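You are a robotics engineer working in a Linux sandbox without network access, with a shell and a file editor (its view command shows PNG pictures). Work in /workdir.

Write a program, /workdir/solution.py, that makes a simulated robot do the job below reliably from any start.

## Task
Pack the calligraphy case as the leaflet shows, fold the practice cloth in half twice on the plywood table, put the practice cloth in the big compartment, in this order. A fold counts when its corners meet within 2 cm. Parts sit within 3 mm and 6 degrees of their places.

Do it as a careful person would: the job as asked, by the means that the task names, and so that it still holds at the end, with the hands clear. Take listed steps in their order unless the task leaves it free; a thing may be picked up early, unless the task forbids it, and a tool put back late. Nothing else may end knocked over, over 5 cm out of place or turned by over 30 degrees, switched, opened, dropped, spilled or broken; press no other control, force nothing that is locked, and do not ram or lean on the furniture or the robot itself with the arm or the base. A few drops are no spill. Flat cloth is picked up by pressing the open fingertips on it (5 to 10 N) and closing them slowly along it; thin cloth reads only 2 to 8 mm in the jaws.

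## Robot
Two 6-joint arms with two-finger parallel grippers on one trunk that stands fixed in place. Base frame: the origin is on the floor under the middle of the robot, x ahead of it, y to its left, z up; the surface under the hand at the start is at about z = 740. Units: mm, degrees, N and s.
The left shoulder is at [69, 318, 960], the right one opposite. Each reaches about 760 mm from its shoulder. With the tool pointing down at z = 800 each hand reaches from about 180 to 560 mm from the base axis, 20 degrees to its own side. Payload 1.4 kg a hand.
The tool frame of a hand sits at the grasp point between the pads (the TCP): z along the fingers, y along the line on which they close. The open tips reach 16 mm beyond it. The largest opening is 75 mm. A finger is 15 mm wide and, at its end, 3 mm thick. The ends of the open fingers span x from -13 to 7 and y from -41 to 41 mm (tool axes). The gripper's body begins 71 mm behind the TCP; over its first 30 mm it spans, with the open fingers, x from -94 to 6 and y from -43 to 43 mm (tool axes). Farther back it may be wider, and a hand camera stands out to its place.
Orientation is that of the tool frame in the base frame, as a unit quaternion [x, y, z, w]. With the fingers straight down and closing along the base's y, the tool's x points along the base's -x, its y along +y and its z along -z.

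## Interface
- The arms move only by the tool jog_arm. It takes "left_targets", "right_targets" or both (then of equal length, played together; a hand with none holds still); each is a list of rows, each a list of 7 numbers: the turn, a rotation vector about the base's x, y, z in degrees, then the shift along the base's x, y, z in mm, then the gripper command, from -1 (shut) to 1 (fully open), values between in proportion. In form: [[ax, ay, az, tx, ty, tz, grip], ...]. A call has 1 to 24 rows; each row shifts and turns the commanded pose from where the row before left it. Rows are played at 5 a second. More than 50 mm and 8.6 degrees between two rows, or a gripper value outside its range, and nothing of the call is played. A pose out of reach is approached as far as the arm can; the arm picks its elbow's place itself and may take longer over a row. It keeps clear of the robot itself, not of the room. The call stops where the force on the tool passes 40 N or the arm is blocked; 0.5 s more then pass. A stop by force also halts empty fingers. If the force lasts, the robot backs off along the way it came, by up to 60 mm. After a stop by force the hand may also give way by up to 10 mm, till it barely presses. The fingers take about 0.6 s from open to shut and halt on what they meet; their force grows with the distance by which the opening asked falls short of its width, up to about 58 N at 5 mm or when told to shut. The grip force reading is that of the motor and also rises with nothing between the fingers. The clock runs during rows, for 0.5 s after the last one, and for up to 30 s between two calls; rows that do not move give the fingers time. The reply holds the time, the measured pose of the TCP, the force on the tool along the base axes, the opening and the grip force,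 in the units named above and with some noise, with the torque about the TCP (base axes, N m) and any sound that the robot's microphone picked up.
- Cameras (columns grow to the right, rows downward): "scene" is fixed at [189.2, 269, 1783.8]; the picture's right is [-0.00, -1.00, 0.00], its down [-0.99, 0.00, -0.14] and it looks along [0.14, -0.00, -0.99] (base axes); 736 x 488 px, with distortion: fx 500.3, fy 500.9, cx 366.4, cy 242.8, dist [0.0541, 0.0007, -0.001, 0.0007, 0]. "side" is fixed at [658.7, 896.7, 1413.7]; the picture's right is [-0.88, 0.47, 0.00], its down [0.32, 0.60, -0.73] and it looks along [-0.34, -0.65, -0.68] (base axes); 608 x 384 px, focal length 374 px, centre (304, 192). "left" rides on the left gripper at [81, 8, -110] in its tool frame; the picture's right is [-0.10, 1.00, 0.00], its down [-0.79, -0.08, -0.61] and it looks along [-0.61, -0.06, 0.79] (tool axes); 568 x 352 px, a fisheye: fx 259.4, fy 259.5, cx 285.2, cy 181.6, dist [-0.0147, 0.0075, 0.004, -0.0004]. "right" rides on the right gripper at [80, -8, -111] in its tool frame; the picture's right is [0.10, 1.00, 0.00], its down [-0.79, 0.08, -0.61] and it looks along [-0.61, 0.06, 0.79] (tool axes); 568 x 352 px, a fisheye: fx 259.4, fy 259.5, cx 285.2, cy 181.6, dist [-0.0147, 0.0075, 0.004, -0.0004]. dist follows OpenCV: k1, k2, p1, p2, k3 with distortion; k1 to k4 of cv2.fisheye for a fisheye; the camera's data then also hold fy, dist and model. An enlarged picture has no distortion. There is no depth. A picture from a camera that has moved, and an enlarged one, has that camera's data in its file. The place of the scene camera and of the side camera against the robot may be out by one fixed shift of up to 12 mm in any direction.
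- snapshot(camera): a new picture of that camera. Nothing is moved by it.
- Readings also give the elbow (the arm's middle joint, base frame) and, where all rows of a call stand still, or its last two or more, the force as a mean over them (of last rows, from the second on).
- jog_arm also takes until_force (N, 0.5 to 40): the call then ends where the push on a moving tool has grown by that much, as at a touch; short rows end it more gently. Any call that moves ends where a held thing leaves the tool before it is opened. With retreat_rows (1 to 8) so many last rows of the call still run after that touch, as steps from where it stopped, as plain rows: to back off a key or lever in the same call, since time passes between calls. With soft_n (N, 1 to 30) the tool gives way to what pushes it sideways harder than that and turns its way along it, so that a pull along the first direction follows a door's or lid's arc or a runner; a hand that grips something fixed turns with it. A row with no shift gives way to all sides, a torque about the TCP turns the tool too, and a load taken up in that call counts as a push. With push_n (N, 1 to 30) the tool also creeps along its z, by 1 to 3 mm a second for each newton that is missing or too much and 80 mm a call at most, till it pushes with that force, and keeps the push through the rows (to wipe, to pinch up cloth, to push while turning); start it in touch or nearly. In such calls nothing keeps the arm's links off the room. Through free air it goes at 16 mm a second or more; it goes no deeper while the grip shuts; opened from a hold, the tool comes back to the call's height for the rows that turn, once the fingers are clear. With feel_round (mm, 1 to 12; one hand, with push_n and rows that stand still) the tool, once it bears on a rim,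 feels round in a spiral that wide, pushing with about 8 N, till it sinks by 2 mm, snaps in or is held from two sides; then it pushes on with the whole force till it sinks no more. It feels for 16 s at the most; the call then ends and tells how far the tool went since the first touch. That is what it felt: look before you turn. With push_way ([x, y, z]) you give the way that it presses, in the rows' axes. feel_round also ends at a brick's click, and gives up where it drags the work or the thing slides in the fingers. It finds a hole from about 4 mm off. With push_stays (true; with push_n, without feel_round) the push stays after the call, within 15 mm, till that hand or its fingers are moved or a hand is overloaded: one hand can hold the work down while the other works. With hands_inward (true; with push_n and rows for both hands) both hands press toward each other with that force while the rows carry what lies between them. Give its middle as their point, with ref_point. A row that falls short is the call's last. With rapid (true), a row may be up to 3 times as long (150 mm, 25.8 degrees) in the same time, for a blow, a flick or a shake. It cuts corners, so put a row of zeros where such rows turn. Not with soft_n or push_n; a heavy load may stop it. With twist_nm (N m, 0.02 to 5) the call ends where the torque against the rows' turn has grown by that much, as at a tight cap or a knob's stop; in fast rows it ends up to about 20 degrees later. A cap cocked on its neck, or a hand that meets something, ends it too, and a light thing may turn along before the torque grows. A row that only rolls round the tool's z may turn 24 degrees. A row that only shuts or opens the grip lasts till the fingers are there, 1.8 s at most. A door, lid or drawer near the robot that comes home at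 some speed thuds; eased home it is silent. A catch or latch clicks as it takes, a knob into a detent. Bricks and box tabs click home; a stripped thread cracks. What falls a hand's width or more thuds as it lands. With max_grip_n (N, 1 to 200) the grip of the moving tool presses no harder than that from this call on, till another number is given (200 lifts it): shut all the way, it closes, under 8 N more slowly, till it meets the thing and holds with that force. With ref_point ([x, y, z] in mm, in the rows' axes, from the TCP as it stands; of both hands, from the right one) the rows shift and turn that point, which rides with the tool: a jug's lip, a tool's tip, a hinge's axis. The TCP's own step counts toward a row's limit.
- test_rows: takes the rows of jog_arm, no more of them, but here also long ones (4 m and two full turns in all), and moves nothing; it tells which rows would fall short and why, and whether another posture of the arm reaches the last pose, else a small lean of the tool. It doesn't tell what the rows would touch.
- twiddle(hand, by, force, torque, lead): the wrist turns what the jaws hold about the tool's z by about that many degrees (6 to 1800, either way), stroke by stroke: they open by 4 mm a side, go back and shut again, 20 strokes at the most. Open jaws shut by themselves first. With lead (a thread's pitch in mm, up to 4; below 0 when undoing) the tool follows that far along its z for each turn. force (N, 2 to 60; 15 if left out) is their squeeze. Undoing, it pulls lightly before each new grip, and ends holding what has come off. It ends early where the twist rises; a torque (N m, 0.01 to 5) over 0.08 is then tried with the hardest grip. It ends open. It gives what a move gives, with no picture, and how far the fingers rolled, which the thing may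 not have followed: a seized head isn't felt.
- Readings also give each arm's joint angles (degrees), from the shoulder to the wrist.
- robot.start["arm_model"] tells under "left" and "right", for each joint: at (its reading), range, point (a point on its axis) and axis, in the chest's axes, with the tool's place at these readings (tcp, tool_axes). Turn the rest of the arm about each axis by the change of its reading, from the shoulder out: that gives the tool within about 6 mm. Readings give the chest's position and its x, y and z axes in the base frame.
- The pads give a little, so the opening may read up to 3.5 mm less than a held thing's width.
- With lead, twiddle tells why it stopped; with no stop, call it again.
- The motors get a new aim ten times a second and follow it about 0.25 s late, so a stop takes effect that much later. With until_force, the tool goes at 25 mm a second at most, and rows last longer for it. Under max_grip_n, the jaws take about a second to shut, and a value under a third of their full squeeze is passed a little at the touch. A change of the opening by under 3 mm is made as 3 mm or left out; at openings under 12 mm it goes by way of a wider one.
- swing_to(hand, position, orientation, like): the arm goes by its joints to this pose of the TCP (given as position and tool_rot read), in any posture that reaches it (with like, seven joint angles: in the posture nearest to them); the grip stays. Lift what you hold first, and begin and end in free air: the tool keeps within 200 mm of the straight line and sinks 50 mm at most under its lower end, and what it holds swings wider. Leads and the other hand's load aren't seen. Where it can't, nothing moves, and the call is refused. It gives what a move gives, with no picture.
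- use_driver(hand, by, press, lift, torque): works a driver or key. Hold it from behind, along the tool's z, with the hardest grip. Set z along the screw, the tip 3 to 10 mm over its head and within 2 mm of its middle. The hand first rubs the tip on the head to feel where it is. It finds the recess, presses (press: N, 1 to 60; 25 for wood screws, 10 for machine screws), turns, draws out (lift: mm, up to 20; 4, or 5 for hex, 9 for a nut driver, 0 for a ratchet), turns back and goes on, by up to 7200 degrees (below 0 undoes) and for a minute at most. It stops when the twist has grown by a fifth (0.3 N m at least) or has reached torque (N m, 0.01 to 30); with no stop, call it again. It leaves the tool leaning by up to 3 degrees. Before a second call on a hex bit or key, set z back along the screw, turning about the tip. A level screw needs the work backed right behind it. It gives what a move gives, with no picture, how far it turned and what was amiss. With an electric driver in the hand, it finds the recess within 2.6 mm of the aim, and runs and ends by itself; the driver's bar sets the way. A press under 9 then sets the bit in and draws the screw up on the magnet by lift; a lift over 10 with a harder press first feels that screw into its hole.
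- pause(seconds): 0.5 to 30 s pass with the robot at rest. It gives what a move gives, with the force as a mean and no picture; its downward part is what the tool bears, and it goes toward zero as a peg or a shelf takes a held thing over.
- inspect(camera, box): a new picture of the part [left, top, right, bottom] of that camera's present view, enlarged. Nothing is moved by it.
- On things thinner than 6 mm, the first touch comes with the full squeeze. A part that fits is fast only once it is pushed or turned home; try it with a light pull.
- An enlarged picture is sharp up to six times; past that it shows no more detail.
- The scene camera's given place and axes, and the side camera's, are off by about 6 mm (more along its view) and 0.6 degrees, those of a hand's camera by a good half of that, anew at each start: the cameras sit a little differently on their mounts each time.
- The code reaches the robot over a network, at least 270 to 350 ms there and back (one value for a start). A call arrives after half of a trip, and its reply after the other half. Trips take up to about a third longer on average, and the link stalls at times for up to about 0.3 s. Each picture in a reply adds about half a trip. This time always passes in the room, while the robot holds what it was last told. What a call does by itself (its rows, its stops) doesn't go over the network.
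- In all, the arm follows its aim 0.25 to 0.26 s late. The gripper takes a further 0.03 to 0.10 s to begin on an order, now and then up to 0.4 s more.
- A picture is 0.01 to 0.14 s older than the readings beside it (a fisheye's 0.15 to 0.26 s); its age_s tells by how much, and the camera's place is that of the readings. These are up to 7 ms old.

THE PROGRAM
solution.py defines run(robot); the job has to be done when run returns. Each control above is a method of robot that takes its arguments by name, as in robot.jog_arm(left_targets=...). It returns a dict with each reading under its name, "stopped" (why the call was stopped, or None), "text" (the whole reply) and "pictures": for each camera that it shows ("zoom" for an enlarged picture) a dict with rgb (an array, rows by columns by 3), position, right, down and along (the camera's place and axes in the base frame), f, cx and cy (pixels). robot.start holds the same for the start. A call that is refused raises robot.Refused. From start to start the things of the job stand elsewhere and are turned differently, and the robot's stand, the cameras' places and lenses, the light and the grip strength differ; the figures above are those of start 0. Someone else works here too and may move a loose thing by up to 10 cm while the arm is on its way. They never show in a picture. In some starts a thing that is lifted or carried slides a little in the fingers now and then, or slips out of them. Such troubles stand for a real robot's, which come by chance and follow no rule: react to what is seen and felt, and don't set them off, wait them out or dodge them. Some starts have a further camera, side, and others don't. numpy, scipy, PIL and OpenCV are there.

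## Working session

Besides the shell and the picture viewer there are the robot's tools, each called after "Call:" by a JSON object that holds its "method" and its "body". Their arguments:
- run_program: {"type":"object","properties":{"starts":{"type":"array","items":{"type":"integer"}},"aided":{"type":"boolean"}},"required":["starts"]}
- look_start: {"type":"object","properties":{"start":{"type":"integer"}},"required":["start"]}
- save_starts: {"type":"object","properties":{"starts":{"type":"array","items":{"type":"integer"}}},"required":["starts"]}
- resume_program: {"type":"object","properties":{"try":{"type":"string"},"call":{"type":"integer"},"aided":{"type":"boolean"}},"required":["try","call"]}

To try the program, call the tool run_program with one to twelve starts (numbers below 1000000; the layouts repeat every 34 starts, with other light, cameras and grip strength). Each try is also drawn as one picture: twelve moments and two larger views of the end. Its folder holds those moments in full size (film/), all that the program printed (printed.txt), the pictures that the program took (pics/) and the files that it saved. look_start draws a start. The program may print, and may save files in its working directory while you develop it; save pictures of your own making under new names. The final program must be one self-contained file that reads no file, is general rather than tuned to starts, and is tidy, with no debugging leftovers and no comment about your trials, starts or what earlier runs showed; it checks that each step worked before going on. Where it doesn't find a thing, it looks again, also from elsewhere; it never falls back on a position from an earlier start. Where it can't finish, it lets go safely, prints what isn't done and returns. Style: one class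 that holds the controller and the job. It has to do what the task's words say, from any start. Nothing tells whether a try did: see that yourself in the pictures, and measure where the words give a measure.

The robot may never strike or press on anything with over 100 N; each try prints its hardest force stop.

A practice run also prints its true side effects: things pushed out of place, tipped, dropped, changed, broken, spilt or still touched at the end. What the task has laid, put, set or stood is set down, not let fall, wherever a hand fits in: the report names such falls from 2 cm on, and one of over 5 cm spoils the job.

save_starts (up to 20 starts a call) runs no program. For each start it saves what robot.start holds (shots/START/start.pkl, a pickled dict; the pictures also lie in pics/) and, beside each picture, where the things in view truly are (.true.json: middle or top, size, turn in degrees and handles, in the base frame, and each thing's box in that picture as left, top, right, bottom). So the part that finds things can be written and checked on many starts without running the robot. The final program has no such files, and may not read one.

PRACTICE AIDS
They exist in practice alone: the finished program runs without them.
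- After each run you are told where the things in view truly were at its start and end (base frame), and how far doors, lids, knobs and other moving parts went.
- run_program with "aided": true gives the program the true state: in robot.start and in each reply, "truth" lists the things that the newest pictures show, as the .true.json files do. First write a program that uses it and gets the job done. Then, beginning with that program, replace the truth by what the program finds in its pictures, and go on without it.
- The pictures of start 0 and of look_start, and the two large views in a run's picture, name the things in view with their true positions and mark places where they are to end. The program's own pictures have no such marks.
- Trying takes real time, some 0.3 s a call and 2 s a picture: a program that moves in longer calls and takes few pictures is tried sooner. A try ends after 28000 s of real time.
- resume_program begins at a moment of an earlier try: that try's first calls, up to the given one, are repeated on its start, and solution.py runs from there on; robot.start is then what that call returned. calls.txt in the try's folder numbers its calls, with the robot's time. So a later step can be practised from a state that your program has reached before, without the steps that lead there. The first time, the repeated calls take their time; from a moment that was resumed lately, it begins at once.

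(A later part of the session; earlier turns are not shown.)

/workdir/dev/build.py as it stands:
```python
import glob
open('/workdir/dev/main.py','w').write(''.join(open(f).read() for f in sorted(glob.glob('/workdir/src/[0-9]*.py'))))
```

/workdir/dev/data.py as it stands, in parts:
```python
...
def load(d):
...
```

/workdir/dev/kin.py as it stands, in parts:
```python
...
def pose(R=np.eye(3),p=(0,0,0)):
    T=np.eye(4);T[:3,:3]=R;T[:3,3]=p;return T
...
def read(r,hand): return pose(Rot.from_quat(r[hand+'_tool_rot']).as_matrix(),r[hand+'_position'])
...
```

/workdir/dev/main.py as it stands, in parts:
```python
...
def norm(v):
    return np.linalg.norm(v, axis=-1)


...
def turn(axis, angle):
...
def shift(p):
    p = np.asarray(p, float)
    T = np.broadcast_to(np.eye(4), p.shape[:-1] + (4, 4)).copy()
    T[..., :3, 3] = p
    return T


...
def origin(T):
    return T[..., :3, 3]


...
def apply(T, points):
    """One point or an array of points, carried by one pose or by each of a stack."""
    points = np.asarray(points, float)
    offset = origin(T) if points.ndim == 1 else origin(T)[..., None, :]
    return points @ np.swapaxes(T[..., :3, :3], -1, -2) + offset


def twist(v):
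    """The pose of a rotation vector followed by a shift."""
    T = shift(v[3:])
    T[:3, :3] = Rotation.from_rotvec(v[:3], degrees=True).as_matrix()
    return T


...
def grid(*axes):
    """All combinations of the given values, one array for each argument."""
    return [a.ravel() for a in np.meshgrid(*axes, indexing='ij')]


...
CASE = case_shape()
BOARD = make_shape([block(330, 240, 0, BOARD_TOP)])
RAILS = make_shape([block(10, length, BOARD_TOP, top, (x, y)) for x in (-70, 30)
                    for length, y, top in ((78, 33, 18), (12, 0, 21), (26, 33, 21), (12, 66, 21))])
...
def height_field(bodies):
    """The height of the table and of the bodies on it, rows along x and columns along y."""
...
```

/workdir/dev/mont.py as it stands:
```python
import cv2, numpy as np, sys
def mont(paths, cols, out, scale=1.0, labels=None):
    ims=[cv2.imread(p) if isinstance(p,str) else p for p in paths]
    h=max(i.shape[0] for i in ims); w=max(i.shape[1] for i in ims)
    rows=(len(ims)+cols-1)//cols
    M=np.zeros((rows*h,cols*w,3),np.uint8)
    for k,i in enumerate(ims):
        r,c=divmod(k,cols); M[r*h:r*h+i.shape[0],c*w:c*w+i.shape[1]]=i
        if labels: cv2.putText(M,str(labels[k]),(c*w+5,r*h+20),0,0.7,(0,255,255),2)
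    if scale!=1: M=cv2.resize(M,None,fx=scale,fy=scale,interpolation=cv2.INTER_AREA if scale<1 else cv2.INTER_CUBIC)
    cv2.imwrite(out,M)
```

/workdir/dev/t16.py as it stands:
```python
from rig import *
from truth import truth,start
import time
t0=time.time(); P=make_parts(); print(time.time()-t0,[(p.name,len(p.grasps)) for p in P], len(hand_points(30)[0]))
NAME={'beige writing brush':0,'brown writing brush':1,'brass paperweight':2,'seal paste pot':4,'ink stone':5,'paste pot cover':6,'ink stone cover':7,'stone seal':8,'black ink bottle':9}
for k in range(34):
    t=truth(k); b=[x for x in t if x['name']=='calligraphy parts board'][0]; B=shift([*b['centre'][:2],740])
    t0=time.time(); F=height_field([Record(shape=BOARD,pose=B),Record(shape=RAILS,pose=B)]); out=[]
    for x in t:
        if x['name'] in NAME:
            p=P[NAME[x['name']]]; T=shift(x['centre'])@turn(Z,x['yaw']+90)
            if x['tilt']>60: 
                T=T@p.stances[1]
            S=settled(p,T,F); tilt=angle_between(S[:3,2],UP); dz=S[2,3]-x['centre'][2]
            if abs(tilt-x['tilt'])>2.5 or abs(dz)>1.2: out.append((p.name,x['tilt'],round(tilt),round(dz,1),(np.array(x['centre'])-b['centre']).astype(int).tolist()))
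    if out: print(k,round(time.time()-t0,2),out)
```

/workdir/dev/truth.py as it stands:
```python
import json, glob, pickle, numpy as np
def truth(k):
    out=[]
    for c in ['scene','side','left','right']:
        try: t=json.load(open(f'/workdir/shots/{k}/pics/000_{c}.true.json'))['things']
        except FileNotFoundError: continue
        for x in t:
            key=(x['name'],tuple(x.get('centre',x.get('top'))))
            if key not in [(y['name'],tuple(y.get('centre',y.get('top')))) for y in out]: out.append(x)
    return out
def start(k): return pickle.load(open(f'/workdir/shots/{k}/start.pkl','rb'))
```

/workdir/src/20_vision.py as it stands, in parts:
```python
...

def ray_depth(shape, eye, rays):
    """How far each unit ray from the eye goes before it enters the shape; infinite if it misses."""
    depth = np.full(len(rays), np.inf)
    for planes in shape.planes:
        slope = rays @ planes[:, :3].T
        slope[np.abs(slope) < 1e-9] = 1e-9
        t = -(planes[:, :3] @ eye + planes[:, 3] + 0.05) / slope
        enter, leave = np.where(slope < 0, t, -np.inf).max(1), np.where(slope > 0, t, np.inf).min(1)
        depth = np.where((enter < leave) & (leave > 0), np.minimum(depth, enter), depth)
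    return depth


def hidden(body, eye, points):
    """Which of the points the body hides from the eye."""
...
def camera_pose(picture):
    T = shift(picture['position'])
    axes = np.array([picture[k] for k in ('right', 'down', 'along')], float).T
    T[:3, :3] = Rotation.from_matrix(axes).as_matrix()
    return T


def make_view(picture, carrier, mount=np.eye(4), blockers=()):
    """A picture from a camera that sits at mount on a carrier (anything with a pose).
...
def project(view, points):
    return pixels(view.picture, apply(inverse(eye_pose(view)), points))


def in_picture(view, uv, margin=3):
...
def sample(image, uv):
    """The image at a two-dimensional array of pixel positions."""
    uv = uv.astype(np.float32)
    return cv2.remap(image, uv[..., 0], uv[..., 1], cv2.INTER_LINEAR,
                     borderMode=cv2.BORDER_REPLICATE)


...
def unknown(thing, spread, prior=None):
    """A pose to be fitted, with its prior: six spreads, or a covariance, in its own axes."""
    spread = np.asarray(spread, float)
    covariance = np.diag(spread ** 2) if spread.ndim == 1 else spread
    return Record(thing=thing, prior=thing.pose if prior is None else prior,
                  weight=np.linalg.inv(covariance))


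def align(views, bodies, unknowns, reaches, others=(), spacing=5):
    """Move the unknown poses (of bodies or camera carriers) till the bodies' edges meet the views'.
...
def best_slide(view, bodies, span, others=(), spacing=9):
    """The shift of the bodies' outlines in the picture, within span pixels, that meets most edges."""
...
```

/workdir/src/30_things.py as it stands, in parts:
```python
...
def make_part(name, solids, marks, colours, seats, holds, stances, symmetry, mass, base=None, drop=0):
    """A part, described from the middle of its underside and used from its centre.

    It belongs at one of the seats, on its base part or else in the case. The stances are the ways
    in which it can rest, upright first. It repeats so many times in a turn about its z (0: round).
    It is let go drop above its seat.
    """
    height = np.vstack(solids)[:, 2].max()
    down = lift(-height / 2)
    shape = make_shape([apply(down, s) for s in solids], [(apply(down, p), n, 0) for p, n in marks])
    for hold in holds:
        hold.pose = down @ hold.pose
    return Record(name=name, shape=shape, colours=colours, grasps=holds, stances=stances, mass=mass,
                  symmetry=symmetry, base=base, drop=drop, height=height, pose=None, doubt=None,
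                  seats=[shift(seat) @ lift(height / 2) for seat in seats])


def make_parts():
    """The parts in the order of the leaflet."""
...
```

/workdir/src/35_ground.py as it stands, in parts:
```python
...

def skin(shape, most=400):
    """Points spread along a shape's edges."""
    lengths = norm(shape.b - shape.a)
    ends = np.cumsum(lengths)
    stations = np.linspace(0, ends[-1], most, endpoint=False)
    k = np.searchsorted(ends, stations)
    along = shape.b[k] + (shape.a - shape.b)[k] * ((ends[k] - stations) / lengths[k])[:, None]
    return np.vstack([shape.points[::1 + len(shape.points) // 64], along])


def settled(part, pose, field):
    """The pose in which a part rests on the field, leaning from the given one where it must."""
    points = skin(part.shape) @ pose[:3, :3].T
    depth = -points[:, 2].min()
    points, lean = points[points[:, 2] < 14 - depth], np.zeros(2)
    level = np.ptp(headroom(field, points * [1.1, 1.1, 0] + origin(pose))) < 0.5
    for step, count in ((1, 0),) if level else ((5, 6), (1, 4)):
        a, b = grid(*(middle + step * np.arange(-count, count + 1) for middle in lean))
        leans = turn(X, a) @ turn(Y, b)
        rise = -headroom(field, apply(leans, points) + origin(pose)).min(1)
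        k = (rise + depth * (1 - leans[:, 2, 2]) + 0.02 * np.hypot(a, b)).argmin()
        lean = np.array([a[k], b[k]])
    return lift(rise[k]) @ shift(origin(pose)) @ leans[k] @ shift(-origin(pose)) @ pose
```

```bash
cd /workdir/dev && python - <<'EOF'
from truth import truth
for k in range(34):
    for x in truth(k):
        if x.get('tilt',0)>30: print(k,x['name'],x['centre'],x['yaw'],x['tilt'],x['foot_top_z'])
EOF
sed -i "s/if x\['tilt'\]>60: /if x['tilt']>60 and len(p.stances)>1:/" t16.py; python t16.py
```

```text
0 beige writing brush [413.0, 578.0, 764.0] -90.0 90 [757.0, 771.0]
0 brass paperweight [363.0, 670.0, 748.0] 84.0 90 [740.0, 756.0]
0 brown writing brush [413.0, 538.0, 764.0] -90.0 90 [757.0, 771.0]
1 beige writing brush [413.0, 428.0, 764.0] -90.0 90 [757.0, 771.0]
1 brown writing brush [413.0, 388.0, 764.0] -90.0 90 [757.0, 771.0]
2 beige writing brush [413.0, 528.0, 764.0] -90.0 90 [757.0, 771.0]
2 brown writing brush [413.0, 488.0, 764.0] -90.0 90 [757.0, 771.0]
3 beige writing brush [413.0, 528.0, 764.0] -90.0 90 [757.0, 771.0]
3 brown writing brush [413.0, 488.0, 764.0] -90.0 90 [757.0, 771.0]
4 beige writing brush [412.0, 538.0, 764.0] -91.0 90 [757.0, 771.0]
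4 brown writing brush [411.0, 498.0, 764.0] -91.0 90 [757.0, 771.0]
5 beige writing brush [463.0, 578.0, 764.0] -90.0 90 [757.0, 771.0]
5 brown writing brush [463.0, 538.0, 764.0] -90.0 90 [757.0, 771.0]
6 beige writing brush [363.0, 528.0, 764.0] -90.0 90 [757.0, 771.0]
6 brown writing brush [363.0, 488.0, 764.0] -90.0 90 [757.0, 771.0]
7 beige writing brush [363.0, 628.0, 764.0] -90.0 90 [757.0, 771.0]
7 brown writing brush [363.0, 588.0, 764.0] -90.0 90 [757.0, 771.0]
8 beige writing brush [415.0, 511.0, 764.0] -90.0 90 [757.0, 771.0]
8 brown writing brush [415.0, 471.0, 764.0] -90.0 90 [757.0, 771.0]
8 brass paperweight [468.0, 607.0, 748.0] 84.0 90 [740.0, 756.0]
9 beige writing brush [363.0, 428.0, 764.0] -90.0 90 [757.0, 771.0]
9 brown writing brush [363.0, 388.0, 764.0] -90.0 90 [757.0, 771.0]
10 beige writing brush [463.0, 528.0, 764.0] -90.0 90 [757.0, 771.0]
10 brown writing brush [463.0, 488.0, 764.0] -90.0 90 [757.0, 771.0]
11 beige writing brush [363.0, 478.0, 764.0] -90.0 90 [757.0, 771.0]
11 brown writing brush [363.0, 438.0, 764.0] -90.0 90 [757.0, 771.0]
12 beige writing brush [463.0, 528.0, 764.0] -90.0 90 [757.0, 771.0]
12 brown writing brush [463.0, 488.0, 764.0] -90.0 90 [757.0, 771.0]
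13 beige writing brush [411.0, 567.0, 764.0] -91.0 90 [757.0, 771.0]
13 brown writing brush [411.0, 527.0, 764.0] -91.0 90 [757.0, 771.0]
13 black ink bottle [522.0, 686.0, 756.0] 1.0 90 [737.0, 775.0]
14 beige writing brush [403.0, 536.0, 764.0] -88.0 90 [757.0, 771.0]
14 brown writing brush [405.0, 496.0, 764.0] -88.0 90 [757.0, 771.0]
15 beige writing brush [413.0, 578.0, 764.0] -90.0 90 [757.0, 771.0]
15 brown writing brush [413.0, 538.0, 764.0] -90.0 90 [757.0, 771.0]
15 stone seal [620.0, 612.0, 750.0] 29.0 90 [740.0, 760.0]
16 beige writing brush [513.0, 528.0, 764.0] -90.0 90 [757.0, 771.0]
16 brown writing brush [513.0, 488.0, 764.0] -90.0 90 [757.0, 771.0]
16 stone seal [543.0, 298.0, 751.0] -91.0 89 [741.0, 762.0]
17 beige writing brush [363.0, 478.0, 764.0] -90.0 90 [757.0, 771.0]
17 brown writing brush [363.0, 438.0, 764.0] -90.0 90 [757.0, 771.0]
17 stone seal [583.0, 363.0, 750.0] -168.0 90 [740.0, 760.0]
18 beige writing brush [363.0, 428.0, 764.0] -90.0 90 [757.0, 771.0]
18 brown writing brush [363.0, 388.0, 764.0] -90.0 90 [757.0, 771.0]
19 beige writing brush [363.0, 528.0, 764.0] -90.0 90 [757.0, 771.0]
19 brown writing brush [363.0, 488.0, 764.0] -90.0 90 [757.0, 771.0]
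20 beige writing brush [413.0, 528.0, 764.0] -90.0 90 [757.0, 771.0]
20 brown writing brush [413.0, 488.0, 764.0] -90.0 90 [757.0, 771.0]
21 beige writing brush [413.0, 478.0, 764.0] -90.0 90 [757.0, 771.0]
21 brown writing brush [413.0, 438.0, 764.0] -90.0 90 [757.0, 771.0]
22 beige writing brush [363.0, 578.0, 764.0] -90.0 90 [757.0, 771.0]
22 brown writing brush [363.0, 538.0, 764.0] -90.0 90 [757.0, 771.0]
23 beige writing brush [363.0, 478.0, 764.0] -90.0 90 [757.0, 771.0]
23 brown writing brush [363.0, 438.0, 764.0] -90.0 90 [757.0, 771.0]
24 beige writing brush [463.0, 528.0, 764.0] -90.0 90 [757.0, 771.0]
24 brown writing brush [463.0, 488.0, 764.0] -90.0 90 [757.0, 771.0]
25 beige writing brush [363.0, 478.0, 764.0] -90.0 90 [757.0, 771.0]
25 brown writing brush [363.0, 438.0, 764.0] -90.0 90 [757.0, 771.0]
26 beige writing brush [414.0, 522.0, 764.0] -89.0 90 [757.0, 771.0]
26 brown writing brush [415.0, 482.0, 764.0] -89.0 90 [757.0, 771.0]
26 black ink bottle [203.0, 536.0, 756.0] -89.0 90 [733.0, 778.0]
27 beige writing brush [413.0, 528.0, 764.0] -90.0 90 [757.0, 771.0]
27 brown writing brush [413.0, 488.0, 764.0] -90.0 90 [757.0, 771.0]
28 beige writing brush [363.0, 478.0, 764.0] -90.0 90 [757.0, 771.0]
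28 brown writing brush [363.0, 438.0, 764.0] -90.0 90 [757.0, 771.0]
28 black ink bottle [332.0, 604.0, 756.0] 176.0 90 [733.0, 778.0]
29 beige writing brush [413.0, 628.0, 764.0] -90.0 90 [757.0, 771.0]
29 brown writing brush [413.0, 588.0, 764.0] -90.0 90 [757.0, 771.0]
30 beige writing brush [413.0, 578.0, 764.0] -90.0 90 [757.0, 771.0]
30 brown writing brush [413.0, 538.0, 764.0] -90.0 90 [757.0, 771.0]
31 beige writing brush [463.0, 578.0, 764.0] -90.0 90 [757.0, 771.0]
31 brown writing brush [463.0, 538.0, 764.0] -90.0 90 [757.0, 771.0]
31 black ink bottle [551.0, 694.0, 756.0] -2.0 90 [734.0, 778.0]
32 beige writing brush [463.0, 478.0, 764.0] -90.0 90 [757.0, 771.0]
32 brown writing brush [463.0, 438.0, 764.0] -90.0 90 [757.0, 771.0]
32 stone seal [421.0, 245.0, 751.0] 49.0 90 [741.0, 762.0]
33 beige writing brush [413.0, 528.0, 764.0] -90.0 90 [757.0, 771.0]
33 brown writing brush [413.0, 488.0, 764.0] -90.0 90 [757.0, 771.0]
33 stone seal [628.0, 529.0, 750.0] 137.0 90 [740.0, 760.0]
0.15245485305786133 [('beige brush', 66), ('brown brush', 66), ('paperweight', 472), ('paperweight', 472), ('paste pot', 528), ('ink stone', 88), ('pot cover', 264), ('stone cover', 88), ('seal', 664), ('ink bottle', 1104)] 208
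0 0.05 [('beige brush', 90, 0, np.float64(0.0), [0, 53, 14]), ('brown brush', 90, 0, np.float64(0.0), [0, 13, 14]), ('ink stone', 0, 9, np.float64(-2.7), [-157, -111, 10])]
1 0.05 [('beige brush', 90, 0, np.float64(0.0), [0, 53, 14]), ('brown brush', 90, 0, np.float64(0.0), [0, 13, 14])]
2 0.04 [('beige brush', 90, 0, np.float64(0.0), [0, 53, 14]), ('brown brush', 90, 0, np.float64(0.0), [0, 13, 14])]
3 0.04 [('beige brush', 90, 0, np.float64(0.0), [0, 53, 14]), ('brown brush', 90, 0, np.float64(0.0), [0, 13, 14]), ('ink stone', 15, 9, np.float64(-1.1), [-175, -100, 8])]
4 0.06 [('beige brush', 90, 0, np.float64(0.0), [1, 53, 14]), ('brown brush', 90, 0, np.float64(0.0), [0, 13, 14]), ('ink stone', 12, 8, np.float64(-1.8), [-147, -120, 10])]
5 0.04 [('beige brush', 90, 0, np.float64(0.0), [0, 53, 14]), ('brown brush', 90, 0, np.float64(0.0), [0, 13, 14]), ('paste pot', 0, 17, np.float64(-2.8), [157, 111, 10])]
6 0.06 [('beige brush', 90, 0, np.float64(0.0), [0, 53, 14]), ('brown brush', 90, 0, np.float64(0.0), [0, 13, 14])]
7 0.05 [('beige brush', 90, 0, np.float64(0.0), [0, 53, 14]), ('brown brush', 90, 0, np.float64(0.0), [0, 13, 14])]
8 0.04 [('beige brush', 90, 0, np.float64(0.0), [0, 52, 14]), ('brown brush', 90, 0, np.float64(0.0), [0, 12, 14]), ('ink stone', 17, 11, np.float64(-0.9), [-174, -91, 8])]
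9 0.04 [('beige brush', 90, 0, np.float64(0.0), [0, 53, 14]), ('brown brush', 90, 0, np.float64(0.0), [0, 13, 14]), ('paperweight', 12, 4, np.float64(-0.2), [94, 122, 8]), ('paste pot', 18, 15, np.float64(-0.4), [176, 60, 7])]
10 0.05 [('beige brush', 90, 0, np.float64(0.0), [0, 53, 14]), ('brown brush', 90, 0, np.float64(0.0), [0, 13, 14])]
11 0.05 [('beige brush', 90, 0, np.float64(0.0), [0, 53, 14]), ('brown brush', 90, 0, np.float64(0.0), [0, 13, 14]), ('ink stone', 7, 6, np.float64(-1.9), [-160, -136, 8])]
12 0.05 [('beige brush', 90, 0, np.float64(0.0), [0, 53, 14]), ('paperweight', 15, 11, np.float64(0.3), [-68, 124, 7]), ('brown brush', 90, 0, np.float64(0.0), [0, 13, 14])]
13 0.05 [('beige brush', 90, 0, np.float64(0.0), [1, 52, 14]), ('paperweight', 0, 12, np.float64(-0.8), [-158, 119, 8]), ('brown brush', 90, 0, np.float64(0.0), [1, 12, 14])]
14 0.05 [('beige brush', 90, 4, np.float64(-0.2), [-2, 53, 14]), ('brown brush', 90, 0, np.float64(0.0), [0, 13, 14]), ('ink stone', 7, 6, np.float64(-2.0), [-156, -145, 8]), ('paste pot', 20, 10, np.float64(2.1), [127, -125, 7])]
15 0.05 [('beige brush', 90, 0, np.float64(0.0), [0, 53, 14]), ('brown brush', 90, 0, np.float64(0.0), [0, 13, 14]), ('paperweight', 12, 6, np.float64(-0.2), [-13, 122, 8])]
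16 0.05 [('beige brush', 90, 0, np.float64(0.0), [0, 53, 14]), ('brown brush', 90, 0, np.float64(0.0), [0, 13, 14])]
17 0.05 [('beige brush', 90, 0, np.float64(0.0), [0, 53, 14]), ('brown brush', 90, 0, np.float64(0.0), [0, 13, 14]), ('paste pot', 21, 18, np.float64(-0.4), [142, -128, 8])]
18 0.05 [('beige brush', 90, 0, np.float64(0.0), [0, 53, 14]), ('paperweight', 16, 12, np.float64(0.1), [-101, 125, 7]), ('brown brush', 90, 0, np.float64(0.0), [0, 13, 14])]
19 0.05 [('beige brush', 90, 0, np.float64(0.0), [0, 53, 14]), ('paperweight', 18, 15, np.float64(-0.1), [-84, 129, 6]), ('brown brush', 90, 0, np.float64(0.0), [0, 13, 14])]
20 0.04 [('beige brush', 90, 0, np.float64(0.0), [0, 53, 14]), ('brown brush', 90, 0, np.float64(0.0), [0, 13, 14]), ('ink stone', 17, 9, np.float64(-2.2), [-170, -105, 9])]
21 0.05 [('beige brush', 90, 0, np.float64(0.0), [0, 53, 14]), ('brown brush', 90, 0, np.float64(0.0), [0, 13, 14]), ('ink stone', 0, 4, np.float64(-0.5), [-151, -94, 10]), ('paste pot', 18, 15, np.float64(-0.1), [143, -131, 7]), ('stone cover', 23, 14, np.float64(-2.0), [171, 126, 5])]
22 0.04 [('beige brush', 90, 0, np.float64(0.0), [0, 53, 14]), ('brown brush', 90, 0, np.float64(0.0), [0, 13, 14])]
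23 0.05 [('beige brush', 90, 0, np.float64(0.0), [0, 53, 14]), ('brown brush', 90, 0, np.float64(0.0), [0, 13, 14]), ('ink stone', 17, 11, np.float64(-0.5), [-138, -129, 8]), ('paste pot', 0, 16, np.float64(-2.3), [148, -117, 10])]
24 0.05 [('beige brush', 90, 0, np.float64(0.0), [0, 53, 14]), ('brown brush', 90, 0, np.float64(0.0), [0, 13, 14]), ('paste pot', 0, 17, np.float64(-2.6), [149, -117, 10])]
25 0.05 [('beige brush', 90, 0, np.float64(0.0), [0, 53, 14]), ('brown brush', 90, 0, np.float64(0.0), [0, 13, 14]), ('ink stone', 12, 6, np.float64(-0.4), [-88, -122, 10])]
26 0.05 [('beige brush', 90, 0, np.float64(0.0), [-1, 53, 14]), ('brown brush', 90, 0, np.float64(0.0), [0, 13, 14]), ('ink stone', 0, 8, np.float64(-2.3), [-150, -119, 10]), ('stone cover', 14, 14, np.float64(-2.1), [175, 95, 5])]
27 0.05 [('beige brush', 90, 0, np.float64(0.0), [0, 53, 14]), ('paperweight', 11, 8, np.float64(0.2), [-112, 142, 4]), ('brown brush', 90, 0, np.float64(0.0), [0, 13, 14]), ('ink stone', 0, 4, np.float64(-0.3), [-144, -90, 10])]
28 0.05 [('beige brush', 90, 0, np.float64(0.0), [0, 53, 14]), ('paperweight', 10, 7, np.float64(0.3), [-138, 144, 4]), ('brown brush', 90, 0, np.float64(0.0), [0, 13, 14]), ('ink stone', 0, 7, np.float64(-1.5), [-145, -101, 10])]
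29 0.06 [('beige brush', 90, 0, np.float64(0.0), [0, 53, 14]), ('brown brush', 90, 0, np.float64(0.0), [0, 13, 14])]
30 0.05 [('beige brush', 90, 0, np.float64(0.0), [0, 53, 14]), ('brown brush', 90, 0, np.float64(0.0), [0, 13, 14])]
31 0.05 [('beige brush', 90, 0, np.float64(0.0), [0, 53, 14]), ('brown brush', 90, 0, np.float64(0.0), [0, 13, 14]), ('paste pot', 25, 19, np.float64(-0.9), [170, 77, 9]), ('stone cover', 0, 11, np.float64(-1.0), [155, -97, 7])]
32 0.05 [('beige brush', 90, 0, np.float64(0.0), [0, 53, 14]), ('brown brush', 90, 0, np.float64(0.0), [0, 13, 14])]
33 0.05 [('beige brush', 90, 0, np.float64(0.0), [0, 53, 14]), ('brown brush', 90, 0, np.float64(0.0), [0, 13, 14]), ('paste pot', 16, 13, np.float64(-0.1), [180, 109, 6])]
```

```bash
cd /workdir && python - <<'EOF'
s=open('src/35_ground.py').read()
old=s[s.index("def skin("):s.index("def settled(")]
s=s.replace(old,'')
s=s.replace("points = skin(part.shape) @ pose[:3, :3].T","points = part.skin @ pose[:3, :3].T")
s=s.replace("points[:, 2] < 14 - depth","points[:, 2] < min(11 - depth, -1)")
open('src/35_ground.py','w').write(s)
s=open('src/20_vision.py').read()
s=s.replace("def ray_depth(",'''def skin(shape, spacing):
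    """Points spread over the surfaces of a shape's solids."""
    points = [shape.points]
    for solid in shape.solids:
        for a, b, c in solid[ConvexHull(solid).simplices]:
            steps = np.linspace(0, 1, 2 + int(norm(np.array([b - a, c - a, c - b])).max() / spacing))
            u, v = grid(steps, steps)
            points.append((a + np.outer(u, b - a) + np.outer(v, c - a))[u + v < 1.001])
    points = np.vstack(points)
    return points[np.unique(np.round(points / spacing), axis=0, return_index=True)[1]]


def ray_depth(''')
open('src/20_vision.py','w').write(s)
s=open('src/30_things.py').read()
s=s.replace("""    return Record(name=name, shape=shape, colours=colours, grasps=holds, stances=stances, mass=mass,
                  symmetry=symmetry, base=base, drop=drop, height=height, pose=None, doubt=None,
""","""    return Record(name=name, shape=shape, skin=skin(shape, 3), colours=colours, grasps=holds,
                  stances=stances, mass=mass, symmetry=symmetry, base=base, drop=drop, pose=None,
""")
open('src/30_things.py','w').write(s)
EOF
python dev/build.py; cd dev; sed -i "s/if abs(tilt-x\['tilt'\])>2.5 or abs(dz)>1.2/if 'brush' not in p.name and (abs(tilt-x['tilt'])>4 or abs(dz)>1.5)/; s/round(dz,1)/float(round(dz,1))/" t16.py; python t16.py
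```

```text
0.4512805938720703 [('beige brush', 66), ('brown brush', 66), ('paperweight', 472), ('paperweight', 472), ('paste pot', 528), ('ink stone', 88), ('pot cover', 264), ('stone cover', 88), ('seal', 664), ('ink bottle', 1104)] 208
4 0.08 [('ink stone', 12, 0, 0.0, [-147, -120, 10])]
14 0.07 [('paste pot', 20, 14, 2.0, [127, -125, 7])]
18 0.08 [('paperweight', 16, 10, 0.2, [-101, 125, 7])]
21 0.07 [('stone cover', 23, 17, -1.0, [171, 126, 5])]
25 0.08 [('ink stone', 12, 5, -0.2, [-88, -122, 10])]
31 0.08 [('ink stone', 17, 13, -0.3, [-174, -38, 8]), ('paste pot', 25, 15, -0.3, [170, 77, 9])]
32 0.08 [('paperweight', 13, 7, -0.2, [-106, 136, 5])]
```

```bash
cd /workdir/dev && cat > world.py <<'EOF'
from rig import *
from truth import truth,start
NAME={'beige writing brush':0,'brown writing brush':1,'brass paperweight':2,'seal paste pot':4,'ink stone':5,'paste pot cover':6,'ink stone cover':7,'stone seal':8,'black ink bottle':9}
PARTS=make_parts()
def world(t,tw=np.eye(4)):
    """bodies at their true poses (lying parts may be the wrong way round)"""
    b=[x for x in t if x['name']=='calligraphy parts board'][0]; B=tw@shift([*b['centre'][:2],740])@turn(Z,(b['yaw']+45)%90-45)
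    c=[x for x in t if x['name']=='big compartment'][0]; C=tw@shift([c['top'][0],c['top'][1]-95,740])
    board,rails,case=Record(shape=BOARD,pose=B),Record(shape=RAILS,pose=B),Record(shape=CASE,pose=C)
    F=height_field([board,rails,case]); P=[copy.copy(p) for p in PARTS]
    for x in t:
        if x['name'] in NAME:
            k=NAME[x['name']]; k+=P[k].pose is not None; p=P[k]; T=tw@shift(x['centre'])@turn(Z,x['yaw']+90)
            if x['tilt']>60 and k>1: T=T@p.stances[1]
            if x['tilt']>60 and k>7: T=tw@shift(x['centre'])@turn(Z,x['yaw']+90)@p.stances[1]
            p.pose=settled(p,T,F); p.true=x
    return Record(board=board,rails=rails,case=case,parts=P,field=F)
EOF
cat > t17.py <<'EOF'
from world import *
from mont import mont
out={}; ims=[]
for k in range(34):
    s=start(k); W=world(truth(k)); pic=s['pictures']['scene']; cam=Record(pose=camera_pose(pic)); v=make_view(pic,cam); B=[W.board,W.case,*W.parts]
    u,w=np.degrees(best_slide(v,B,14,spacing=3)/pic['f']); cam.pose=cam.pose@twist([w,-u,0,0,0,0])
    fit=align([v],B,[unknown(cam,[.5,.5,.5,5,5,8])],[3,2,2],spacing=3)
    rgb=pic['rgb'].astype(float)+1; eye=origin(cam.pose)
    def col(pts):
        uv=project(v,np.array(pts,float)); ok=in_picture(v,uv); return sample(pic['rgb'],uv[ok][None])[0].astype(float)+1 if ok.any() else np.zeros((0,3))
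    d={}
    x,y=grid(np.linspace(-150,150,16),np.linspace(-110,110,12)); d['board']=col(apply(W.board.pose,np.c_[x,y,x*0+9]))
    x,y=grid(np.linspace(-150,200,16),np.linspace(-110,300,12)); P=np.c_[x,y+235,x*0]; d['table']=col(apply(W.board.pose,np.c_[np.linspace(-170,250,60),np.tile([-140,145,170],20),np.zeros(60)]))
    x,y=grid(np.linspace(-100,100,16),np.linspace(20,170,12)); d['case']=col(apply(W.case.pose,np.c_[x,y,x*0+4]))
    x,y=grid(np.linspace(-140,140,16),np.linspace(-110,110,12)); d['cloth']=col(apply(W.case.pose,np.c_[x+16,y+359,x*0+1]))
    for n,p in enumerate(W.parts):
        c=project(v,apply(p.pose,p.shape.points)); lo,hi=c.min(0).astype(int)-1,c.max(0).astype(int)+2
        pts=apply(p.pose,p.skin); vis=~hidden(p,eye,pts); uv=project(v,pts)
        m=np.zeros(rgb.shape[:2],np.uint8); cv2.fillConvexPoly(m,cv2.convexHull((uv*16).astype(np.int32)),1,8,4); m=cv2.erode(m,np.ones((3,3),np.uint8))
        ok=vis&in_picture(v,uv); ok[ok]=m[tuple(np.round(uv[ok]).astype(int)[:,::-1].T)]>0
        d[n]=(p.skin[ok],col(pts[ok]))
    out[k]=d; print(k,fit.share.round(1)[:2],'board',np.median(d['board'],0),*[f"{n} {(np.median(d[n],0)/np.median(d['board'],0)).round(2)}" for n in('table','cloth','case')])
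pickle.dump(out,open('colours.pkl','wb'))
EOF
python t17.py
```

```text
0 [1.  0.4] board [129.5 135.  133.5] table [1.22 1.04 0.78] cloth [0.96 0.96 1.01] case [0.58 0.41 0.41]
1 [0.8 0.8] board [116.5 111.  100. ] table [1.18 0.98 0.73] cloth [0.89 0.88 0.93] case [1.21 0.61 0.6 ]
2 [0.7 0.7] board [140.5 147.5 152.5] table [1.21 1.   0.76] cloth [0.96 0.96 1.02] case [1.2  0.83 0.8 ]
3 [0.5 0.7] board [143.  142.5 136.5] table [1.23 1.06 0.78] cloth [0.94 0.95 0.98] case [1.13 0.55 0.51]
4 [0.9 0.6] board [115.5 113.5 104. ] table [1.2  1.   0.75] cloth [1.03 1.   1.07] case [0.65 0.53 0.52]
5 [0.9 0.6] board [127.5 130.  133.5] table [1.21 1.03 0.77] cloth [0.97 0.97 1.03] case [1.11 0.52 0.49]
6 [0.5 0.6] board [108.5 107.5 103. ] table [1.17 0.99 0.74] cloth [0.88 0.88 0.93] case [1.63 1.62 1.67]
7 [0.8 0.8] board [138.  131.5 125. ] table [1.18 1.02 0.76] cloth [0.93 0.94 0.99] case [0.97 0.53 0.5 ]
8 [0.9 0.6] board [115. 124. 127.] table [1.16 0.95 0.71] cloth [0.92 0.9  0.96] case [0.68 0.49 0.49]
9 [0.9 0.8] board [104.   98.   90.5] table [1.27 1.04 0.78] cloth [0.79 0.78 0.82] case [1.19 1.13 1.14]
10 [0.9 0.9] board [103.5 106.5  98.5] table [1.18 0.98 0.73] cloth [1.05 1.04 1.11] case [1.3  0.59 0.56]
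11 [0.7 0.9] board [106. 109. 104.] table [1.19 1.   0.73] cloth [1.   0.97 1.03] case [1.35 0.61 0.57]
12 [0.8 0.8] board [115. 120. 113.] table [1.18 0.97 0.72] cloth [0.92 0.9  0.96] case [1.15 0.52 0.49]
13 [0.6 0.6] board [124. 121. 116.] table [1.24 1.03 0.76] cloth [0.97 0.96 1.01] case [0.53 0.46 0.44]
14 [1.  0.8] board [103. 105. 105.] table [1.17 0.98 0.74] cloth [0.99 0.98 1.03] case [1.19 0.54 0.51]
15 [0.6 0.4] board [107.  112.  112.5] table [1.25 1.03 0.76] cloth [0.96 0.94 0.99] case [0.55 0.49 0.48]
16 [0.9 0.9] board [110.5 105.   98. ] table [1.26 1.09 0.81] cloth [1.01 1.04 1.08] case [1.19 0.55 0.51]
17 [0.6 0.5] board [85.  80.5 77.5] table [1.35 1.18 0.89] cloth [1.01 1.03 1.1 ] case [1.49 0.72 0.67]
18 [0.5 0.6] board [87.  85.  84.5] table [0.8  0.66 0.52] cloth [1.02 1.07 1.13] case [2.09 2.12 2.13]
19 [0.8 0.9] board [87.5 93.  93.5] table [1.3  1.15 0.87] cloth [1.09 1.07 1.13] case [1.37 0.63 0.59]
20 [0.8 0.9] board [100.   97.   93.5] table [1.24 1.05 0.78] cloth [1.02 1.03 1.1 ] case [1.3  0.61 0.57]
21 [1.  0.4] board [129. 127. 121.] table [1.19 0.98 0.74] cloth [0.91 0.89 0.95] case [1.14 0.53 0.5 ]
22 [0.9 0.4] board [103.5 106.  104. ] table [1.34 1.11 0.84] cloth [0.94 0.93 1.  ] case [0.98 0.47 0.45]
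23 [0.9 0.8] board [96. 88. 80.] table [1.21 1.01 0.75] cloth [1.04 1.03 1.09] case [1.32 0.6  0.55]
24 [0.9 0.6] board [106.  109.  113.5] table [1.18 1.   0.74] cloth [0.96 0.96 1.01] case [1.02 0.5  0.48]
25 [0.8 0.8] board [80.5 80.  79.5] table [0.59 0.55 0.51] cloth [1.09 1.11 1.16] case [1.63 0.79 0.74]
26 [0.8 0.9] board [124. 124. 118.] table [1.19 0.98 0.74] cloth [0.9  0.88 0.94] case [1.15 0.53 0.5 ]
27 [0.7 0.9] board [88.5 86.  85.5] table [1.28 1.1  0.82] cloth [1.25 1.28 1.33] case [1.56 0.74 0.68]
28 [0.6 0.8] board [117.  113.  108.5] table [1.21 0.99 0.76] cloth [1.   0.97 1.03] case [1.23 0.56 0.52]
29 [0.8 0.4] board [113.5 113.  106. ] table [1.15 0.95 0.73] cloth [0.92 0.88 0.95] case [0.79 0.43 0.42]
30 [0.8 0.5] board [123.5 120.5 113.5] table [1.2  0.98 0.75] cloth [0.92 0.91 0.96] case [1.13 0.79 0.79]
31 [0.6 0.6] board [121.  124.  124.5] table [1.06 0.9  0.66] cloth [0.91 0.9  0.97] case [0.71 0.69 0.7 ]
32 [0.4 0.8] board [121.  124.  117.5] table [1.14 0.93 0.71] cloth [0.96 0.94 1.01] case [1.06 0.52 0.49]
33 [0.9 0.7] board [132.  130.5 122. ] table [1.22 1.03 0.77] cloth [0.91 0.9  0.95] case [1.13 0.52 0.48]
```

```bash
cd /workdir/dev && cat > t18.py <<'EOF'
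import pickle,numpy as np
np.set_printoptions(precision=2,suppress=True,linewidth=200)
D=pickle.load(open('colours.pkl','rb'))
def feat(c): l=np.log(c+4); return np.stack([l[:,0]-l[:,1],l[:,2]-l[:,1],l.mean(1)],1)
S={}
for k,d in D.items():
    ref=np.median(feat(d['board']),0)
    def add(n,c):
        if len(c): S.setdefault(n,[]).append(feat(c)-ref)
    for n in('board','table','cloth'): add(n,d[n])
    c=d['case']; add('case',c[c[:,0]>1.6*c[:,1]])
    for n in range(10):
        P,c=d[n]
        if len(P)!=len(c): continue
        if n<2: add(['bamboo','ebony'][n],c[P[:,0]<52]); add(['white tip','tuft'][n],c[(P[:,0]>72)&(P[:,0]<88)])
        elif n<4: add('brass',c)
        elif n==4: r=np.hypot(P[:,0],P[:,1]); add('paste',c[(r<11)]); add('white',c[(r>19.5)&(P[:,2]>3)])
        elif n==9: z=P[:,2]+33; add('black',c[(z>43)|(z<11)]); add('cream',c[((z>16)&(z<21))|((z>31.5)&(z<37))])
        else: add({5:'slate',6:'blue',7:'rosewood',8:'jade'}[n],c)
for n,v in S.items():
    a=np.vstack(v); q=np.percentile(a,[10,50,90],axis=0); m=np.array([np.median(x,0) for x in v])
    print(f'{n:10s}',len(a),'med',q[1],'10%',q[0],'90%',q[2],'| start-medians',m.min(0),m.max(0))
print(np.array([np.median(feat(d['board']),0) for d in D.values()]).mean(0),np.array([np.median(feat(d['board']),0) for d in D.values()]).std(0))
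EOF
python t18.py
```

```text
board      6528 med [0. 0. 0.] 10% [-0.02 -0.1  -0.68] 90% [0.21 0.02 0.19] | start-medians [ 0.  0. -0.] [0. 0. 0.]
table      2027 med [ 0.17 -0.26 -0.03] 10% [ 0.04 -0.3  -0.77] 90% [0.2  0.01 0.1 ] | start-medians [ 0.1  -0.28 -0.59] [ 0.19 -0.11  0.12]
cloth      6528 med [ 0.01  0.06 -0.03] 10% [-0.01  0.03 -0.42] 90% [0.06 0.07 0.14] | start-medians [ 0.    0.04 -0.22] [0.02 0.07 0.26]
case       3801 med [ 0.74 -0.06 -0.36] 10% [ 0.7  -0.08 -0.51] 90% [ 0.77 -0.03 -0.17] | start-medians [ 0.7  -0.07 -0.58] [ 0.75 -0.03 -0.05]
bamboo     7436 med [ 0.19 -0.36 -0.29] 10% [ 0.03 -0.4  -0.55] 90% [ 0.21 -0.02 -0.11] | start-medians [ 0.02 -0.38 -0.61] [ 0.2   0.01 -0.15]
white tip  586 med [ 0.04 -0.03  0.29] 10% [ 0.   -0.04 -0.19] 90% [0.05 0.   0.42] | start-medians [-0.   -0.05 -0.7 ] [0.06 0.02 0.58]
ebony      7387 med [ 0.19 -0.05 -0.78] 10% [ 0.02 -0.12 -1.08] 90% [ 0.27  0.   -0.37] | start-medians [ 0.01 -0.07 -1.03] [ 0.23  0.02 -0.26]
tuft       601 med [ 0.3  -0.32 -0.39] 10% [ 0.02 -0.39 -0.56] 90% [ 0.33  0.   -0.2 ] | start-medians [ 0.01 -0.39 -0.52] [0.34 0.03 0.  ]
brass      19216 med [ 0.21 -0.65 -0.62] 10% [ 0.01 -0.92 -0.98] 90% [ 0.29  0.01 -0.2 ] | start-medians [ 0.01 -0.95 -0.99] [0.29 0.04 0.43]
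paste      1530 med [ 0.95  0.01 -0.6 ] 10% [ 0.81 -0.03 -0.82] 90% [ 1.11  0.03 -0.39] | start-medians [ 0.59 -0.03 -0.93] [ 1.22  0.03 -0.33]
white      2809 med [0.04 0.01 0.12] 10% [-0.   -0.05 -0.28] 90% [0.12 0.04 0.46] | start-medians [-0.01 -0.15 -0.29] [0.16 0.03 0.51]
slate      21291 med [ 0.01  0.06 -0.91] 10% [-0.03 -0.07 -1.3 ] 90% [ 0.1   0.1  -0.68] | start-medians [-0.02  0.03 -1.15] [ 0.02  0.08 -0.63]
blue       7090 med [-0.21  0.53 -0.46] 10% [-0.33  0.2  -0.73] 90% [-0.04  0.63 -0.03] | start-medians [-0.29  0.35 -0.75] [-0.09  0.59 -0.21]
rosewood   16828 med [ 0.33 -0.09 -0.62] 10% [ 0.23 -0.17 -0.88] 90% [ 0.42 -0.03 -0.43] | start-medians [ 0.24 -0.25 -1.  ] [ 0.48 -0.03 -0.35]
jade       6334 med [-0.1  -0.21 -0.28] 10% [-0.18 -0.29 -0.57] 90% [ 0.06 -0.1   0.06] | start-medians [-0.15 -0.29 -0.58] [ 0.04 -0.01  0.15]
black      5620 med [ 0.04 -0.02 -1.11] 10% [-0.01 -0.21 -1.56] 90% [ 0.16  0.05 -0.44] | start-medians [ 0.01 -0.22 -1.4 ] [ 0.17  0.03 -0.51]
cream      1373 med [ 0.06 -0.11 -0.34] 10% [ 0.02 -0.19 -0.82] 90% [ 0.11 -0.04 -0.01] | start-medians [ 0.   -0.22 -1.2 ] [ 0.13  0.   -0.09]
[-0.01 -0.04  4.73] [0.04 0.04 0.15]
```

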